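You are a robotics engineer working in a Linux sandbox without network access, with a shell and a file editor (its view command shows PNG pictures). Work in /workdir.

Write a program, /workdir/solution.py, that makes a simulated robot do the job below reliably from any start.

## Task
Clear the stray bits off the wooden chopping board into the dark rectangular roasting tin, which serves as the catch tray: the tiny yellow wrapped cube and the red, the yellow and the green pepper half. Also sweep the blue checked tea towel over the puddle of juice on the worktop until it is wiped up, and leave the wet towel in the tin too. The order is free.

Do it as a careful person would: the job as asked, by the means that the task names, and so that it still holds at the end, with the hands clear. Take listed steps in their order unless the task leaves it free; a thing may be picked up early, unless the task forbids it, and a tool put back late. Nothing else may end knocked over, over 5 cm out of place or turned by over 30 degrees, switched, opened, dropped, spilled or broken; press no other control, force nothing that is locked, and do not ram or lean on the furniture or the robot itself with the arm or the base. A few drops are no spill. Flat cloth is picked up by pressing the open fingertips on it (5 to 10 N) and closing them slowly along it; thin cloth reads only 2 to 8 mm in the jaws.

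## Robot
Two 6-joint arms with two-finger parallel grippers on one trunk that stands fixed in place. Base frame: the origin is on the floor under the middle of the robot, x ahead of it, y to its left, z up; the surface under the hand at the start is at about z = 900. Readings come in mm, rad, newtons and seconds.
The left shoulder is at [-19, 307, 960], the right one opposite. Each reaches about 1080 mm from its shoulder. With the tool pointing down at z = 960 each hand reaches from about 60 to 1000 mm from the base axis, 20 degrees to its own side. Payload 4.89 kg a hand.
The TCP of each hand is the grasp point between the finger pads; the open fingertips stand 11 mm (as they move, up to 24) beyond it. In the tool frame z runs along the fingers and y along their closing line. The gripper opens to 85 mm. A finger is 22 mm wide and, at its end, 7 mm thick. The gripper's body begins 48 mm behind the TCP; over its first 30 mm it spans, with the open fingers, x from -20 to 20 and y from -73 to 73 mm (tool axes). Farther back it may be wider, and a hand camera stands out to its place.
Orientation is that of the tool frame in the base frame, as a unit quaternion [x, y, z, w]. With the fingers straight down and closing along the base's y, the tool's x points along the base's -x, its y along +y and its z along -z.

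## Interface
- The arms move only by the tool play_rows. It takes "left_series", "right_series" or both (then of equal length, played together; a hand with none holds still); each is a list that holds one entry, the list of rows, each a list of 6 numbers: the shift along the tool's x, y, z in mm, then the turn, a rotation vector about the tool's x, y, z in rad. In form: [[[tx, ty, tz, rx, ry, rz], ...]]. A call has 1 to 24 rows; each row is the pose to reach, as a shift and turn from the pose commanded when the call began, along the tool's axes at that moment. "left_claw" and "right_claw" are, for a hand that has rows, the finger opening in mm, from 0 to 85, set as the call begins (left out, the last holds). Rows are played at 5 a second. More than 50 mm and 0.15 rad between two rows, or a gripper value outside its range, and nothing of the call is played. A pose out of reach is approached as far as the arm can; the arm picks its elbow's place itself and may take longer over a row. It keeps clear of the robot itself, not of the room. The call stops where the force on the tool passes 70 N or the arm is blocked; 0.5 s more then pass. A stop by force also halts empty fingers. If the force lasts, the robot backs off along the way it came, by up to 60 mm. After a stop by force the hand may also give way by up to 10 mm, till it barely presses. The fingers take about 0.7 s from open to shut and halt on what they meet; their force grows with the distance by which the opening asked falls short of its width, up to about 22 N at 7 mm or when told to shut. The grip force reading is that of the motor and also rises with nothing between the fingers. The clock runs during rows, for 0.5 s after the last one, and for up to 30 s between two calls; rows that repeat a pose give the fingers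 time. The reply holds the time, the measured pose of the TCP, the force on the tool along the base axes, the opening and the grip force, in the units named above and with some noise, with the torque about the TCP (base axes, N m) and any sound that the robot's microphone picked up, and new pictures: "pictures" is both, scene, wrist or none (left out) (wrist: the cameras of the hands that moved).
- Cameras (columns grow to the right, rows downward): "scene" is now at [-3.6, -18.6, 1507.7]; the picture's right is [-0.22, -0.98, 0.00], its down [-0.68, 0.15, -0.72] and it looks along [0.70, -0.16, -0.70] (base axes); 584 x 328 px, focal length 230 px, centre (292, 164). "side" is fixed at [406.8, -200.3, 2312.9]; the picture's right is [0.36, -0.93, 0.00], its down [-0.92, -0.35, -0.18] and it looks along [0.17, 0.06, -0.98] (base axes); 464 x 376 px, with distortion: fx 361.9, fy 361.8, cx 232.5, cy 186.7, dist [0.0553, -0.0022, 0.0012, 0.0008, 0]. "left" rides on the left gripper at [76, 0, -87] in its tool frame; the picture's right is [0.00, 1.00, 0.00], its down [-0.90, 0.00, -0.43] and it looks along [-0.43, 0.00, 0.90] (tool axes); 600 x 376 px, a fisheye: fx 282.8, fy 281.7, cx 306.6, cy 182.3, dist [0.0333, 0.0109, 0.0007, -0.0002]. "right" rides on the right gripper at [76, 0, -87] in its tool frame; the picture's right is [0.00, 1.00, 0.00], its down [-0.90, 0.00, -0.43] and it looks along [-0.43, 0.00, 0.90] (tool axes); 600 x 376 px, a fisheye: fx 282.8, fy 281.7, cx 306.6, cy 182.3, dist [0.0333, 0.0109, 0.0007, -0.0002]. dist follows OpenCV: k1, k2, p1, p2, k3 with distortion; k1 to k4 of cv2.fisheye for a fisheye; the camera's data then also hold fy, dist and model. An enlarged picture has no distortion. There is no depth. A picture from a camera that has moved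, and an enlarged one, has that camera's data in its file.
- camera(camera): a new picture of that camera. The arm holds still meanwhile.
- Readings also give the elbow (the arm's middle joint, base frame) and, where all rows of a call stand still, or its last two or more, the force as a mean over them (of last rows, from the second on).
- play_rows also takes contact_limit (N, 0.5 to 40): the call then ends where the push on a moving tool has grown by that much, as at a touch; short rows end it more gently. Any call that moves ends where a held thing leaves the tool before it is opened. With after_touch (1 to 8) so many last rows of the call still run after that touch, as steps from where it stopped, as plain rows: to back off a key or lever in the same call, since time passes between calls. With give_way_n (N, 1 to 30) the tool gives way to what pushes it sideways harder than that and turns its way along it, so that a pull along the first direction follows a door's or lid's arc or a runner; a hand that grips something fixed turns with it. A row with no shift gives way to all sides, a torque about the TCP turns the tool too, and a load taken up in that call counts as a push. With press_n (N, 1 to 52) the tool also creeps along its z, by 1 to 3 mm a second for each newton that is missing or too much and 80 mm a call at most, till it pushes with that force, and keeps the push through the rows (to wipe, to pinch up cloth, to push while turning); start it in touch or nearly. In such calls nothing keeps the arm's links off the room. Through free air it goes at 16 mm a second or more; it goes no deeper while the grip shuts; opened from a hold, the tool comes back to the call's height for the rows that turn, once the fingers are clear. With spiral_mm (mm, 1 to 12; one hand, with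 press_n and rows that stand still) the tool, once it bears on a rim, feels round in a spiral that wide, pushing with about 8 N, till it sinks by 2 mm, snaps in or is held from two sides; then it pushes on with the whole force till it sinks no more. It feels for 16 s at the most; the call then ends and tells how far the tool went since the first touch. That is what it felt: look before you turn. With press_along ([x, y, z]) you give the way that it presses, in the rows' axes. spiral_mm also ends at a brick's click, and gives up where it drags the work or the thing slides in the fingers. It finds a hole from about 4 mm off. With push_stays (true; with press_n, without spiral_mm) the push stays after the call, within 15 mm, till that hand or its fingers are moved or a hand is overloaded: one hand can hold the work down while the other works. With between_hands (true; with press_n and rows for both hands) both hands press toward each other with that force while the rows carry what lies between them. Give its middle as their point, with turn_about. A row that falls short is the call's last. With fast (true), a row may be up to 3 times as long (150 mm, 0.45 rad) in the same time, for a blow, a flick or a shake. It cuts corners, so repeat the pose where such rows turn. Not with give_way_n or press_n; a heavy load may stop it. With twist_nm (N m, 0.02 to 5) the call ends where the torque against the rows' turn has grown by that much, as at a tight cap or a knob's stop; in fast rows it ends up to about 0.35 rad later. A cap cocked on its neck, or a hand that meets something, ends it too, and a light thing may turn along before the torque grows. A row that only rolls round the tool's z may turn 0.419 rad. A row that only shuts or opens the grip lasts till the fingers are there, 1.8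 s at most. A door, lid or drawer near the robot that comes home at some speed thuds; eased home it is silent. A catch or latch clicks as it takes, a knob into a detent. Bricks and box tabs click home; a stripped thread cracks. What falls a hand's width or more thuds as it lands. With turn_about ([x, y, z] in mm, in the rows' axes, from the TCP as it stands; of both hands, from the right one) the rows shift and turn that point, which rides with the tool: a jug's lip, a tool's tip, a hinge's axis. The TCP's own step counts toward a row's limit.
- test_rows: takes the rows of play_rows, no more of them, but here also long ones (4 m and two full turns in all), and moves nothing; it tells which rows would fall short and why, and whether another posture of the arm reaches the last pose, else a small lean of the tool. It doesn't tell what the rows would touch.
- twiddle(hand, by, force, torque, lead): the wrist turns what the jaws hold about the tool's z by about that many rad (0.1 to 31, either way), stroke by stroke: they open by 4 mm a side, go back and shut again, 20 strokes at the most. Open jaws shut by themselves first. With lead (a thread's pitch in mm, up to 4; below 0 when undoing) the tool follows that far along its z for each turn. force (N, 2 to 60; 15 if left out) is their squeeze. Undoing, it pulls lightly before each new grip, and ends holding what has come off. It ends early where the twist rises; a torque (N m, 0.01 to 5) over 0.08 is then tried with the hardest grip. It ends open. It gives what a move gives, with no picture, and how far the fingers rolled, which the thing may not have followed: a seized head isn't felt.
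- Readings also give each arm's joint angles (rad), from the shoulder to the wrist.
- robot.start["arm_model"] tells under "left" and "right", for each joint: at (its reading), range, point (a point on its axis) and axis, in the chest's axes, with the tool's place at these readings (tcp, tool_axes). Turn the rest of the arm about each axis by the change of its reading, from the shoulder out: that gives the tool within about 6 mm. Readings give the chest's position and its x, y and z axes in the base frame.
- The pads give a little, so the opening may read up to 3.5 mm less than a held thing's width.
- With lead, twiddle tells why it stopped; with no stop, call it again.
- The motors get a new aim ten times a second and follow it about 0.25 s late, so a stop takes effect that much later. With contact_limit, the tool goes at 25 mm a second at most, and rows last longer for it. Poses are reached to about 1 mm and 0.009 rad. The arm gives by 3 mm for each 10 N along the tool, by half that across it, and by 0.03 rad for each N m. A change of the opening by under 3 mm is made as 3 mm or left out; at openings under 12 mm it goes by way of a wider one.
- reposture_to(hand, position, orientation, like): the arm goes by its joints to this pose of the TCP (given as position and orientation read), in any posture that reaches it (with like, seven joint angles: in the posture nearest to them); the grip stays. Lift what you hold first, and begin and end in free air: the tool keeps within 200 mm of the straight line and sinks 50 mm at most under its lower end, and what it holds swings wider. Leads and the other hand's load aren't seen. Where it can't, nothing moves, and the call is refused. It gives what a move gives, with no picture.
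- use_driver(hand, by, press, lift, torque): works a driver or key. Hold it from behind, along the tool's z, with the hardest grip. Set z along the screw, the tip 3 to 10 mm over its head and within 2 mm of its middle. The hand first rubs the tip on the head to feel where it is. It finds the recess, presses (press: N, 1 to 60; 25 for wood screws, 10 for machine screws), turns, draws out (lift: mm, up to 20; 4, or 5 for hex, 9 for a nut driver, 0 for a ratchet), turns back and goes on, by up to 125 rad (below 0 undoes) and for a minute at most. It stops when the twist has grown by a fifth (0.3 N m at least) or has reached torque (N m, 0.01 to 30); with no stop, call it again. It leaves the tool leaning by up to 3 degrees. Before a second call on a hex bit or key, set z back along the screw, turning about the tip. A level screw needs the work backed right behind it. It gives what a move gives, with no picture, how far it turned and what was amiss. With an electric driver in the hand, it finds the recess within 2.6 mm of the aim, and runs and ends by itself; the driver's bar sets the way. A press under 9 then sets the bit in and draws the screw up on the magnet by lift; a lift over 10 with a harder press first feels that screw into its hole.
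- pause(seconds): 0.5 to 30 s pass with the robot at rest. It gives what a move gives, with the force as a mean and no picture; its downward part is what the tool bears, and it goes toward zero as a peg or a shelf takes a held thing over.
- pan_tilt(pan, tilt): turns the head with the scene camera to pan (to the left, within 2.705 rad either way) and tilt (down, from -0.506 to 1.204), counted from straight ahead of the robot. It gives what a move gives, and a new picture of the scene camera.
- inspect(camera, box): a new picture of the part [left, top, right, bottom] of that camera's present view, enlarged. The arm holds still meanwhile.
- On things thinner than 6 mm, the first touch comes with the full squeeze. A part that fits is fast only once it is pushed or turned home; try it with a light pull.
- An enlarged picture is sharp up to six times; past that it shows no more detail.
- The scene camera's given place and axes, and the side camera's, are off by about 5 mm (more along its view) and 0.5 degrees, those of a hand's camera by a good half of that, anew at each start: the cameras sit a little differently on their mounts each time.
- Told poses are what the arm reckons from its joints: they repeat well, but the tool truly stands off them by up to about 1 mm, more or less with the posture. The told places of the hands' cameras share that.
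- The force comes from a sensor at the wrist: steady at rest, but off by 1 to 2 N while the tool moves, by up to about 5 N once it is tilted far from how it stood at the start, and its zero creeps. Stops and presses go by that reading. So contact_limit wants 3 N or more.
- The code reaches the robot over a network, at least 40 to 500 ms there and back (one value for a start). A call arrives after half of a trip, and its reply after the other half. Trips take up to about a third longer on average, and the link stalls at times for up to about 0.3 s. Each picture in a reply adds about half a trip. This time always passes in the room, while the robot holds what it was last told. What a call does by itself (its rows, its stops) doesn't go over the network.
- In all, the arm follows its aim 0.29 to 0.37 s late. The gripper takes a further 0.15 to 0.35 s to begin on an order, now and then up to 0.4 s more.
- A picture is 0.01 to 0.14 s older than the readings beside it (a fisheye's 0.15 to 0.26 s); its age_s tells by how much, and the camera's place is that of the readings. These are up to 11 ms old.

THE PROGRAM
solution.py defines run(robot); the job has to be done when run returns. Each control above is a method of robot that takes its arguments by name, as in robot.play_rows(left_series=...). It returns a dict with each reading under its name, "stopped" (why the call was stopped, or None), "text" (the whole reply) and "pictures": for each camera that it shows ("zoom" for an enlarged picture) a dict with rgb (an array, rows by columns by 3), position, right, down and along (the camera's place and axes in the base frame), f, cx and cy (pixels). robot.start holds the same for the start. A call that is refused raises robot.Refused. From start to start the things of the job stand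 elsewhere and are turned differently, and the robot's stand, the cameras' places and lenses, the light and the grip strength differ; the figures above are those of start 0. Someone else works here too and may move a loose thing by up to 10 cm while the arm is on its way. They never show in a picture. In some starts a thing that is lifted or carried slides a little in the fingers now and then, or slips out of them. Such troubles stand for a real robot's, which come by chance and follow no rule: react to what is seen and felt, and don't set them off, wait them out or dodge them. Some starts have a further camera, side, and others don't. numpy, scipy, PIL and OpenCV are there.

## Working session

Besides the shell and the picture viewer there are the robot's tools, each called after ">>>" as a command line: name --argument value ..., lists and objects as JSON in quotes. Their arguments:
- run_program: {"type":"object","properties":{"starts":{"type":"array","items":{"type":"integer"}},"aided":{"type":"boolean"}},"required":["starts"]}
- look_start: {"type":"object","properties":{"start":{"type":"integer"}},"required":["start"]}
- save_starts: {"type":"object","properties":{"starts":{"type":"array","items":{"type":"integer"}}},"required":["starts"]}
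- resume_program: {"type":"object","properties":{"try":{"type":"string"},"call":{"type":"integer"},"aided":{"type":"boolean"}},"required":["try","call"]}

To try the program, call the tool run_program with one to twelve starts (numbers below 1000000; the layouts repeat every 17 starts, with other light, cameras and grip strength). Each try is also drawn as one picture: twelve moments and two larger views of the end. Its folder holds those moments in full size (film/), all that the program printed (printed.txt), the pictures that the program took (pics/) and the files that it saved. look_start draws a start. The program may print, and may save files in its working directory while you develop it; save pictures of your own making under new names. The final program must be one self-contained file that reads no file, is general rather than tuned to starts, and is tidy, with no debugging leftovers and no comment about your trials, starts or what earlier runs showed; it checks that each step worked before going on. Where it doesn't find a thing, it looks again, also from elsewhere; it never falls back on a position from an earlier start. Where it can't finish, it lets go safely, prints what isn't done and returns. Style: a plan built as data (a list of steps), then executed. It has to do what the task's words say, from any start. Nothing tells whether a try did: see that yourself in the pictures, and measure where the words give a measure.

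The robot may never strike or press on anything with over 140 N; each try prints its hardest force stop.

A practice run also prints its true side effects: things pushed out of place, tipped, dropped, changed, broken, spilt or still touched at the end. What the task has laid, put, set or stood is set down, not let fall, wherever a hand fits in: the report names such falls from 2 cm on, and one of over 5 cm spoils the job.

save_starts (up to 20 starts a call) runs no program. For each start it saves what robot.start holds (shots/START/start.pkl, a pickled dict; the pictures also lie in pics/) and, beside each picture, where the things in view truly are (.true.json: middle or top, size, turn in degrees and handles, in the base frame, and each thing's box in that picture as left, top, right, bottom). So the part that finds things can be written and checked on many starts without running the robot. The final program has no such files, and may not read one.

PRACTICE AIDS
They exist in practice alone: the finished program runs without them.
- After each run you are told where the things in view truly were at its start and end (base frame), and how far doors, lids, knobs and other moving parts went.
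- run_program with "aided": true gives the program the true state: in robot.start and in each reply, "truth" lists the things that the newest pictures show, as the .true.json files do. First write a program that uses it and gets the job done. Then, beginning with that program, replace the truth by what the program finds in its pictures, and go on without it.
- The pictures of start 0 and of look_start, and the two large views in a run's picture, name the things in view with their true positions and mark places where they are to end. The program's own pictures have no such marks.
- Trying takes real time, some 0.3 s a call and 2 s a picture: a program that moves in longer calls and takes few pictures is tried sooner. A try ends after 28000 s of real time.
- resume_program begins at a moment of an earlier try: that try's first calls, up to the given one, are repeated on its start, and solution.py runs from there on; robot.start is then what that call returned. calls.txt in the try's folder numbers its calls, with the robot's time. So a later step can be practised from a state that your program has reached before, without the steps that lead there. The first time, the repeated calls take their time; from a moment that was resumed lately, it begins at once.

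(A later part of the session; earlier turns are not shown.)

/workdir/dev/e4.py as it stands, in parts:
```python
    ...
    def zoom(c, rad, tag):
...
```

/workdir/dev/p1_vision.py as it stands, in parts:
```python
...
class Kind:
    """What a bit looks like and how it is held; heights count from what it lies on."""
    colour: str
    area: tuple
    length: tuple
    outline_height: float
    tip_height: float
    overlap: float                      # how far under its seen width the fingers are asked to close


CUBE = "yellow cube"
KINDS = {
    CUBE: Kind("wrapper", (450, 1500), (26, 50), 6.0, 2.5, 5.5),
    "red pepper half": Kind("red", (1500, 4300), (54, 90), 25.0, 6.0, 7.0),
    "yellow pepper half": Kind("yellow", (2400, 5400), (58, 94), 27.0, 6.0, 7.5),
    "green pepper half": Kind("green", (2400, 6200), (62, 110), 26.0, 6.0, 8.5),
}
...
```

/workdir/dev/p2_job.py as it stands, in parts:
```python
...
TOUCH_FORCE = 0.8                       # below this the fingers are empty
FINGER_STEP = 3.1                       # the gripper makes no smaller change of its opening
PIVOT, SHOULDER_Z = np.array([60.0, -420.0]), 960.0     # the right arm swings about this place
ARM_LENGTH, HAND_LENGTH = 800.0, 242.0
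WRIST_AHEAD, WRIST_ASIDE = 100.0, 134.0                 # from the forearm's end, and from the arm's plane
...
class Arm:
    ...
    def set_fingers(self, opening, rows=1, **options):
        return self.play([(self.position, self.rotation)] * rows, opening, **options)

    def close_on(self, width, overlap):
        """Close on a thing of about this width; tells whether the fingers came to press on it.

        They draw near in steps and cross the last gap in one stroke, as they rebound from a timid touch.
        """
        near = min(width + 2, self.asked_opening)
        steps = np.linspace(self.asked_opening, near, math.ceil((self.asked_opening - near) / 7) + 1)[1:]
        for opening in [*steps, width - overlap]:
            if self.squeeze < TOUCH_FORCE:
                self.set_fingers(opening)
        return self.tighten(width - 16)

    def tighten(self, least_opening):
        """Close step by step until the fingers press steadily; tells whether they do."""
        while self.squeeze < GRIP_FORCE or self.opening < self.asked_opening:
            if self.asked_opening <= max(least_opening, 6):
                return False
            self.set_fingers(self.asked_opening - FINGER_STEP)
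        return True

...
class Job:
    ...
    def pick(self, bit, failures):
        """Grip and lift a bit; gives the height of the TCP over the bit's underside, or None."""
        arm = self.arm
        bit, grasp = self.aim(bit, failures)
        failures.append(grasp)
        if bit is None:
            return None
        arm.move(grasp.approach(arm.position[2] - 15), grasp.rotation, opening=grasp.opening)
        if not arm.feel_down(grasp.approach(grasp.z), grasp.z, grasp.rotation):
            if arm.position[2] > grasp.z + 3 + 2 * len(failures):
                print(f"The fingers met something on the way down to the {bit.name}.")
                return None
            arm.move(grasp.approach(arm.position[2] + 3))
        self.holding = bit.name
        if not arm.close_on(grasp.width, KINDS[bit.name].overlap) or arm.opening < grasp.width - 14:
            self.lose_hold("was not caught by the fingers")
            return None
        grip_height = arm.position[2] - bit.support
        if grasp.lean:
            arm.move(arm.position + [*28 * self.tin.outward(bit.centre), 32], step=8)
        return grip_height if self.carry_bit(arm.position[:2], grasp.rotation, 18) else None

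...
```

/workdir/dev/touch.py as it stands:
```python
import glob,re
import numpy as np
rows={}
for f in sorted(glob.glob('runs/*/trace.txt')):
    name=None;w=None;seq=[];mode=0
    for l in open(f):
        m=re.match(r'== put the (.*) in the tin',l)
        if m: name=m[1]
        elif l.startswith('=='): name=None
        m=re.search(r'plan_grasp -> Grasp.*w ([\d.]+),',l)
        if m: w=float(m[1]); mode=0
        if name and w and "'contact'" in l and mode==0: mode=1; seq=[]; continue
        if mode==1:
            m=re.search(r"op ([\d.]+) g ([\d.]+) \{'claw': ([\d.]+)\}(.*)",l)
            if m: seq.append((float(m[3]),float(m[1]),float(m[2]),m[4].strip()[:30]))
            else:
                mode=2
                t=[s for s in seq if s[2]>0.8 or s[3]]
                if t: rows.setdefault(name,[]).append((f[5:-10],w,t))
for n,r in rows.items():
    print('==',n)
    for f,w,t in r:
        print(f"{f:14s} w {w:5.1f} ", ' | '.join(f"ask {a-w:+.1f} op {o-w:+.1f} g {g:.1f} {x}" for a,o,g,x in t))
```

```bash
cd /workdir; cat > dev/touch2.py <<'E'
import io,contextlib,numpy as np
with contextlib.redirect_stdout(io.StringIO()):
    exec(open('/workdir/dev/touch.py').read())
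for n,r in rows.items():
    c=0.08 if 'cube' in n else 0.22
    W=[];T=[]
    for f,w,t in r:
        ok=[(a,o,g) for a,o,g,x in t if not x and 2.5<g<19.5 and o>a+0.4]
        if ok and not f.startswith(('012','013','014')):
            a,o,g=ok[0]; W.append(w);T.append(o+c*g)
    W=np.array(W);T=np.array(T);d=T-W
    print(n,len(d),'t-w pct',np.percentile(d,[0,5,25,50,75,95,100]).round(1),'sd',d.std().round(2))
    print('   ',sorted(zip(W.round(1).tolist(),d.round(1).tolist())))
    for stride in (6,6.5,7):
        out=[]
        for ov in np.arange(4,10.1,0.5):
            s=(d+ov)%stride
            out.append(f"{ov}:{np.mean((s>0.4)&(s<3.2)):.2f}")
        print('   stride',stride,' '.join(out))
E
python dev/touch2.py
```

```text
yellow cube 33 t-w pct [-3.2 -2.8 -1.8 -1.4 -1.1 -0.7 -0.6] sd 0.65
    [(24.1, -0.6), (24.3, -0.7), (24.4, -0.8), (24.4, -0.6), (24.5, -0.9), (24.5, -0.7), (24.6, -1.1), (24.6, -1.1), (24.6, -0.9), (24.7, -1.3), (24.8, -1.1), (24.9, -1.6), (24.9, -1.4), (25.0, -1.4), (25.0, -1.4), (25.1, -1.7), (25.1, -1.3), (25.1, -1.1), (25.2, -1.8), (25.2, -1.8), (25.3, -2.0), (25.3, -1.9), (25.3, -1.3), (25.7, -2.2), (33.1, -0.8), (33.9, -1.5), (34.0, -1.9), (34.0, -1.8), (34.2, -2.3), (34.3, -1.6), (35.0, -2.6), (35.1, -3.2), (35.2, -3.1)]
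   stride 6 4.0:0.85 4.5:0.64 5.0:0.27 5.5:0.09 6.0:0.06 6.5:0.00 7.0:0.00 7.5:0.33 8.0:0.61 8.5:0.85 9.0:0.91 9.5:0.94 10.0:0.85
   stride 6.5 4.0:0.85 4.5:0.64 5.0:0.27 5.5:0.09 6.0:0.06 6.5:0.00 7.0:0.00 7.5:0.00 8.0:0.33 8.5:0.61 9.0:0.85 9.5:0.91 10.0:0.94
   stride 7 4.0:0.85 4.5:0.64 5.0:0.27 5.5:0.09 6.0:0.06 6.5:0.00 7.0:0.00 7.5:0.00 8.0:0.00 8.5:0.33 9.0:0.61 9.5:0.85 10.0:0.91
red pepper half 32 t-w pct [-5.9 -4.6 -2.6 -1.7 -1.1 -0.2  0.9] sd 1.39
    [(61.6, -1.3), (61.9, 0.2), (62.1, -1.1), (62.2, -0.7), (62.3, -1.8), (62.3, -1.8), (62.3, -1.1), (62.3, 0.9), (62.4, -1.5), (62.4, -1.1), (62.7, -1.6), (62.7, -1.6), (62.7, -0.5), (62.8, -2.1), (62.9, -2.3), (62.9, -0.5), (63.0, -4.9), (63.0, -2.0), (63.0, -0.7), (63.0, -0.7), (63.2, -1.2), (63.3, -2.6), (63.3, -2.6), (63.4, -3.1), (63.8, -2.8), (63.9, -1.8), (63.9, -1.7), (64.1, -1.8), (64.2, -3.4), (64.3, -3.2), (64.7, -4.4), (66.1, -5.9)]
   stride 6 4.0:0.69 4.5:0.56 5.0:0.34 5.5:0.28 6.0:0.19 6.5:0.19 7.0:0.22 7.5:0.34 8.0:0.50 8.5:0.66 9.0:0.72 9.5:0.75 10.0:0.69
   stride 6.5 4.0:0.69 4.5:0.56 5.0:0.34 5.5:0.25 6.0:0.19 6.5:0.16 7.0:0.16 7.5:0.22 8.0:0.31 8.5:0.47 9.0:0.66 9.5:0.69 10.0:0.75
   stride 7 4.0:0.69 4.5:0.56 5.0:0.34 5.5:0.25 6.0:0.16 6.5:0.16 7.0:0.12 7.5:0.16 8.0:0.19 8.5:0.28 9.0:0.47 9.5:0.62 10.0:0.69
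yellow pepper half 33 t-w pct [-15.2  -4.5  -2.9  -1.7  -0.8   0.2   1. ] sd 2.7
    [(65.6, -0.1), (65.8, 1.0), (66.0, 0.0), (66.3, -0.5), (66.4, -0.2), (66.5, -0.3), (66.5, -0.2), (66.7, -1.0), (66.7, -0.8), (67.2, -2.2), (67.2, -1.3), (67.2, -1.3), (67.3, -1.7), (67.3, -1.7), (67.3, -1.3), (67.5, -1.6), (67.6, -2.1), (67.9, -2.8), (68.1, -2.3), (68.2, -3.0), (68.2, -2.8), (68.5, -2.5), (69.0, -3.7), (69.2, -5.6), (69.2, -3.4), (69.3, -3.3), (69.7, -3.1), (69.7, 0.4), (72.6, -1.1), (73.3, -15.2), (73.5, -3.7), (73.6, -1.6), (74.1, -2.9)]
   stride 6 4.0:0.67 4.5:0.58 5.0:0.42 5.5:0.36 6.0:0.33 6.5:0.27 7.0:0.27 7.5:0.33 8.0:0.48 8.5:0.58 9.0:0.61 9.5:0.61 10.0:0.67
   stride 6.5 4.0:0.67 4.5:0.58 5.0:0.42 5.5:0.30 6.0:0.27 6.5:0.21 7.0:0.15 7.5:0.27 8.0:0.33 8.5:0.48 9.0:0.55 9.5:0.64 10.0:0.64
   stride 7 4.0:0.67 4.5:0.55 5.0:0.39 5.5:0.30 6.0:0.24 6.5:0.18 7.0:0.09 7.5:0.15 8.0:0.27 8.5:0.33 9.0:0.48 9.5:0.58 10.0:0.64
green pepper half 31 t-w pct [-6.3 -5.7 -4.8 -3.7 -2.7 -0.6  3.1] sd 1.88
    [(69.1, 3.1), (69.9, -2.5), (70.3, -3.7), (70.3, -3.5), (70.5, -2.5), (70.6, -3.5), (70.9, -3.2), (71.0, -3.6), (71.3, -4.0), (71.3, -3.4), (71.4, -4.2), (71.4, -3.9), (71.4, -3.5), (71.6, -4.2), (71.7, -4.2), (72.0, -5.2), (72.1, -5.1), (72.1, -0.1), (72.2, -4.9), (72.3, -1.1), (72.4, -4.8), (72.5, -6.3), (72.5, -5.6), (72.5, -4.6), (72.8, -1.4), (73.0, -5.8), (73.0, -5.1), (73.1, -1.7), (73.6, -2.8), (73.7, -5.5), (73.7, -2.1)]
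   stride 6 4.0:0.42 4.5:0.52 5.0:0.55 5.5:0.61 6.0:0.71 6.5:0.65 7.0:0.52 7.5:0.35 8.0:0.39 8.5:0.26 9.0:0.29 9.5:0.26 10.0:0.42
   stride 6.5 4.0:0.42 4.5:0.52 5.0:0.55 5.5:0.61 6.0:0.71 6.5:0.68 7.0:0.48 7.5:0.35 8.0:0.32 8.5:0.23 9.0:0.19 9.5:0.23 10.0:0.23
   stride 7 4.0:0.39 4.5:0.52 5.0:0.55 5.5:0.61 6.0:0.71 6.5:0.68 7.0:0.52 7.5:0.32 8.0:0.32 8.5:0.16 9.0:0.16 9.5:0.13 10.0:0.23
```

```bash
cd /workdir && cat > solution.py <<'E'
def run(robot):
    robot.camera(camera="right")
    for w in (80.1, 75.3, 65.8, 62.7, 59.6, 56.5):
        r = robot.play_rows(right_series=[[[0, 0, 0, 0, 0, 0]]], right_claw=w)
        print(w, r["right_opening"], r["right_grasp_force"], r["right_contact_force"])
    robot.camera(camera="right")
E
```

```text
(no output)
```

>>> resume_program --try "038_start99" --call 61

```text
start 99: the program ran to its end; ended at 129 s after 8 calls; force stops 0; side effects: yellow pepper is still touched; picture: runs/045_start99/film.png
truly, at the start (base frame, mm): green pepper half middle [772.0, -252.0, 936.0], turned 87.0 degrees; roasting tin middle [390.0, -250.0, 932.0], turned -90.0 degrees; red pepper half middle [590.0, -206.0, 934.0], turned 170.0 degrees; yellow pepper half middle [679.0, -233.0, 933.0], turned -5.0 degrees; stock cube middle [632.0, -477.0, 923.0], turned 53.0 degrees; tea towel middle [690.0, -682.0, 903.0], its own corners [[853.0, -802.0, 901.0], [851.0, -797.0, 903.0], [844.0, -798.0, 904.0], [839.0, -798.0, 906.0]], 26% lying open; spring onion middle [380.0, 148.0, 904.0], turned -90.0 degrees; spring onion middle [452.0, 197.0, 904.0], turned -90.0 degrees; spring onion middle [425.0, 264.0, 905.0], turned -90.0 degrees; oil bowl middle [717.0, -444.0, 937.0], turned -90.0 degrees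; sea bream middle [712.0, -52.0, 920.0]; sea bream middle [725.0, 40.0, 919.0]
truly, at the end (base frame, mm): green pepper half middle [772.0, -252.0, 936.0], turned 87.0 degrees; roasting tin middle [390.0, -250.0, 932.0], turned -90.0 degrees; red pepper half middle [334.0, -335.0, 920.0], turned 150.0 degrees; yellow pepper half middle [654.0, -203.0, 947.0], turned -21.0 degrees; stock cube middle [429.0, -340.0, 909.0], turned 1.0 degrees; tea towel middle [690.0, -682.0, 903.0], its own corners [[853.0, -802.0, 901.0], [851.0, -797.0, 903.0], [844.0, -798.0, 904.0], [839.0, -798.0, 906.0]], 26% lying open; chopping board middle [698.0, -300.0, 909.0], turned -78.0 degrees; sea bream middle [712.0, -52.0, 920.0]; lemon juice bottle middle [841.0, -124.0, 946.0], turned -79.0 degrees; oil bowl middle [717.0, -445.0, 937.0], turned -90.0 degrees; yam middle [896.0, -230.0, 943.0], turned -95.0 degrees; top sea bream middle [787.0, -24.0, 928.0]; baking dish middle [745.0, -4.0, 931.0], turned -82.0 degrees; bottle cap middle [892.0, -113.0, 951.0], turned -79.0 degrees; wrapped cucumber middle [876.0, -409.0, 937.0], turned -158.0 degrees; serving platter middle [951.0, -246.0, 910.0], turned -85.0 degrees
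truly, parts that move: kitchen scale tare button slides from 0 (shut) to 2 (open) mm: -0 at the start, -0 to -0 on the way, -0 at the end; right middle cupboard door turns from 0 (shut) to 108 (open) degrees: 0 at the start, 0 to 0 on the way, 0 at the end
80.1 80.2 0.0 [0.6, -0.6, -0.4]
75.3 75.5 0.4 [0.6, 0.1, 0.8]
65.8 66.6 1.4 [-0.5, 0.8, 2.8]
62.7 63.2 2.0 [0.4, 1.0, 5.3]
59.6 59.8 2.7 [0.0, 1.5, 6.0]
56.5 57.5 3.0 [0.0, 1.6, 6.3]
```

```bash
cd /workdir && ls runs/045_start99/pics runs/038_start99/pics | head -40; python - <<'E'
import glob,cv2,numpy as np
f=sorted(glob.glob('runs/045_start99/pics/*right.png'))
z=[cv2.resize(cv2.imread(g),(376,376)) for g in sorted(glob.glob('runs/038_start99/pics/*zoom.png')) if any(g.split('/')[-1].startswith(k) for k in ('059','071'))]
print(f,len(z))
cv2.imwrite('dev/v.png',np.hstack(z[:1]+[cv2.imread(g) for g in f[-2:]]+z[1:]))
E
```

```text
runs/038_start99/pics:
000_left.json
000_left.png
000_right.json
000_right.png
000_scene.json
000_scene.png
000_side.json
000_side.png
003_right.json
003_right.png
006_right.json
006_right.png
008_zoom.json
008_zoom.png
011_zoom.json
011_zoom.png
013_zoom.json
013_zoom.png
016_zoom.json
016_zoom.png
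018_zoom.json
018_zoom.png
019_scene.json
019_scene.png
020_scene.json
020_scene.png
022_zoom.json
022_zoom.png
025_zoom.json
025_zoom.png
027_zoom.json
027_zoom.png
039_scene.json
039_scene.png
046_zoom.json
046_zoom.png
048_zoom.json
048_zoom.png
051_zoom.json
['runs/045_start99/pics/081_right.png', 'runs/045_start99/pics/089_right.png'] 0
```

View /workdir/dev/v.png

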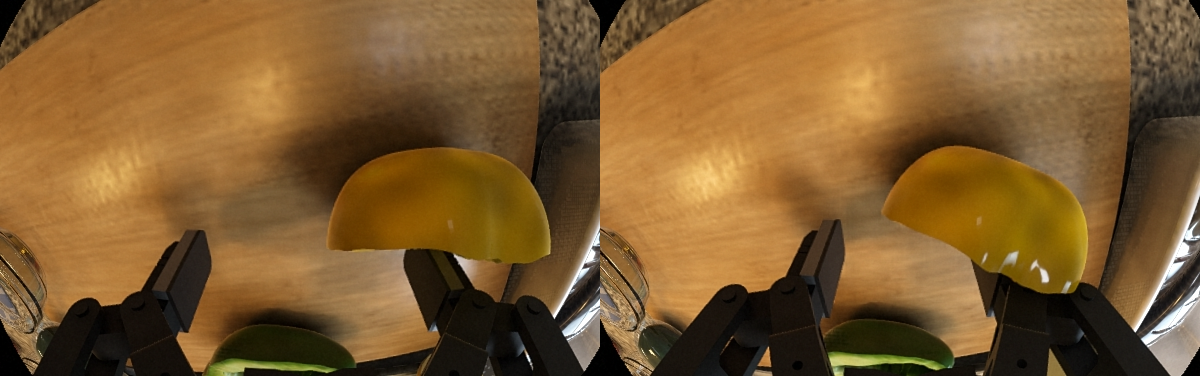

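```bash
cd /workdir && python - <<'E'
p='dev/p1_vision.py'; s=open(p).read()
s=s.replace('''    overlap: float                      # how far under its seen width the fingers are asked to close
''','''    widths: tuple                       # between the fingers, in the ways that it is usually gripped
''')
s=s.replace('6.0, 2.5, 5.5)','6.0, 2.5, (24.0, 32.6))').replace('25.0, 6.0, 7.0)','25.0, 6.0, (61.0,))').replace('27.0, 6.0, 7.5)','27.0, 6.0, (65.7, 71.0))').replace('26.0, 6.0, 8.5)','26.0, 6.0, (67.4,))')
s=s.replace('''    tip_height: float
    widths: tuple                       # between the fingers, in the ways that it is usually gripped
''','''    tip_height: float
    widths: tuple                       # between the fingers, in the ways that it is usually gripped

    def likely_width(self, seen):
        """Outlines come out some 2 mm too wide, and less exact than the bit's known widths."""
        return min(self.widths, key=lambda width: abs(width + 2 - seen))
''')
open(p,'w').write(s)
p='dev/p2_job.py'; s=open(p).read()
old=s[s.index('    def close_on(self'):s.index('    def tighten(self')]
new='''    def close_on(self, width):
        """Close until the fingers touch a thing, in strides that end a little under its likely width.

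        The jaws rebound from a timid touch, and a longer stride could crush a thing that is wider.
        """
        for opening in np.arange(width - OVERLAP, self.asked_opening - FINGER_STEP, STRIDE)[::-1]:
            if self.squeeze < TOUCH_FORCE:
                self.set_fingers(opening)

'''
s=s.replace(old,new)
s=s.replace('''FINGER_STEP = 3.1                       # the gripper makes no smaller change of its opening
''','''FINGER_STEP = 3.1                       # the gripper makes no smaller change of its opening
STRIDE, OVERLAP = 6.5, 4.7
''')
s=s.replace('''        if not arm.close_on(grasp.width, KINDS[bit.name].overlap) or arm.opening < grasp.width - 14:
''','''        arm.close_on(KINDS[bit.name].likely_width(grasp.width))
        if not arm.tighten(grasp.width - 16) or arm.opening < grasp.width - 14:
''')
open(p,'w').write(s)
E
diff dev/p2_v028.py dev/p2_job.py; diff dev/p1_v028.py dev/p1_vision.py
python -c "
import numpy as np
for w,o in ((24,46.4),(24,47.7),(32.6,57),(61,85),(61,83.6),(65.7,85),(71,85),(67.4,85),(61,67),(61,58)): print(w,o,np.arange(w-4.7,o-3.1,6.5)[::-1].round(1))"
```

```text
5a6
> TOUCH_FORCE = 0.8                       # below this the fingers are empty
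6a8
> STRIDE, OVERLAP = 6.5, 4.7
121,125c123,138
<     def close_gently(self, width):
<         """Close step by step on a thing of about this width; tells whether the fingers came to press on it."""
<         while self.squeeze < GRIP_FORCE and self.asked_opening > max(width - 16, 6):
<             self.set_fingers(self.asked_opening - FINGER_STEP * (2 if self.asked_opening > width + 5 else 1))
<         return self.squeeze >= GRIP_FORCE
---
>     def close_on(self, width):
>         """Close until the fingers touch a thing, in strides that end a little under its likely width.
> 
>         The jaws rebound from a timid touch, and a longer stride could crush a thing that is wider.
>         """
>         for opening in np.arange(width - OVERLAP, self.asked_opening - FINGER_STEP, STRIDE)[::-1]:
>             if self.squeeze < TOUCH_FORCE:
>                 self.set_fingers(opening)
> 
>     def tighten(self, least_opening):
>         """Close step by step until the fingers press steadily; tells whether they do."""
>         while self.squeeze < GRIP_FORCE or self.opening < self.asked_opening:
>             if self.asked_opening <= max(least_opening, 6):
>                 return False
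>             self.set_fingers(self.asked_opening - FINGER_STEP)
>         return True
408c421,422
<         if not arm.close_gently(grasp.width) or arm.opening < grasp.width - 14:
---
>         arm.close_on(KINDS[bit.name].likely_width(grasp.width))
>         if not arm.tighten(grasp.width - 16) or arm.opening < grasp.width - 14:
418c432,433
<         if self.arm.squeeze < 2.5 and (self.arm.squeeze < 0.8 or not self.arm.close_gently(self.arm.opening + 6)):
---
>         arm = self.arm
>         if arm.squeeze < 2.5 and (arm.squeeze < TOUCH_FORCE or not arm.tighten(arm.opening - 10)):
30c30
<     """What a bit looks like, and how high it is seen and held above what it lies on."""
---
>     """What a bit looks like and how it is held; heights count from what it lies on."""
35a36,40
>     widths: tuple                       # between the fingers, in the ways that it is usually gripped
> 
>     def likely_width(self, seen):
>         """Outlines come out some 2 mm too wide, and less exact than the bit's known widths."""
>         return min(self.widths, key=lambda width: abs(width + 2 - seen))
40,43c45,48
<     CUBE: Kind("wrapper", (450, 1500), (26, 50), 6.0, 2.5),
<     "red pepper half": Kind("red", (1500, 4300), (54, 90), 25.0, 6.0),
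<     "yellow pepper half": Kind("yellow", (2400, 5400), (58, 94), 27.0, 6.0),
<     "green pepper half": Kind("green", (2400, 6200), (62, 110), 26.0, 6.0),
---
>     CUBE: Kind("wrapper", (450, 1500), (26, 50), 6.0, 2.5, (24.0, 32.6)),
>     "red pepper half": Kind("red", (1500, 4300), (54, 90), 25.0, 6.0, (61.0,)),
>     "yellow pepper half": Kind("yellow", (2400, 5400), (58, 94), 27.0, 6.0, (65.7, 71.0)),
>     "green pepper half": Kind("green", (2400, 6200), (62, 110), 26.0, 6.0, (67.4,)),
24 46.4 [38.8 32.3 25.8 19.3]
24 47.7 [38.8 32.3 25.8 19.3]
32.6 57 [47.4 40.9 34.4 27.9]
61 85 [75.8 69.3 62.8 56.3]
61 83.6 [75.8 69.3 62.8 56.3]
65.7 85 [80.5 74.  67.5 61. ]
71 85 [79.3 72.8 66.3]
67.4 85 [75.7 69.2 62.7]
61 67 [62.8 56.3]
61 58 []
```

```bash
cd /workdir && cat dev/p1_vision.py dev/p2_job.py dev/trace.py > solution.py && python -m py_compile solution.py
```

```text
(no output)
```

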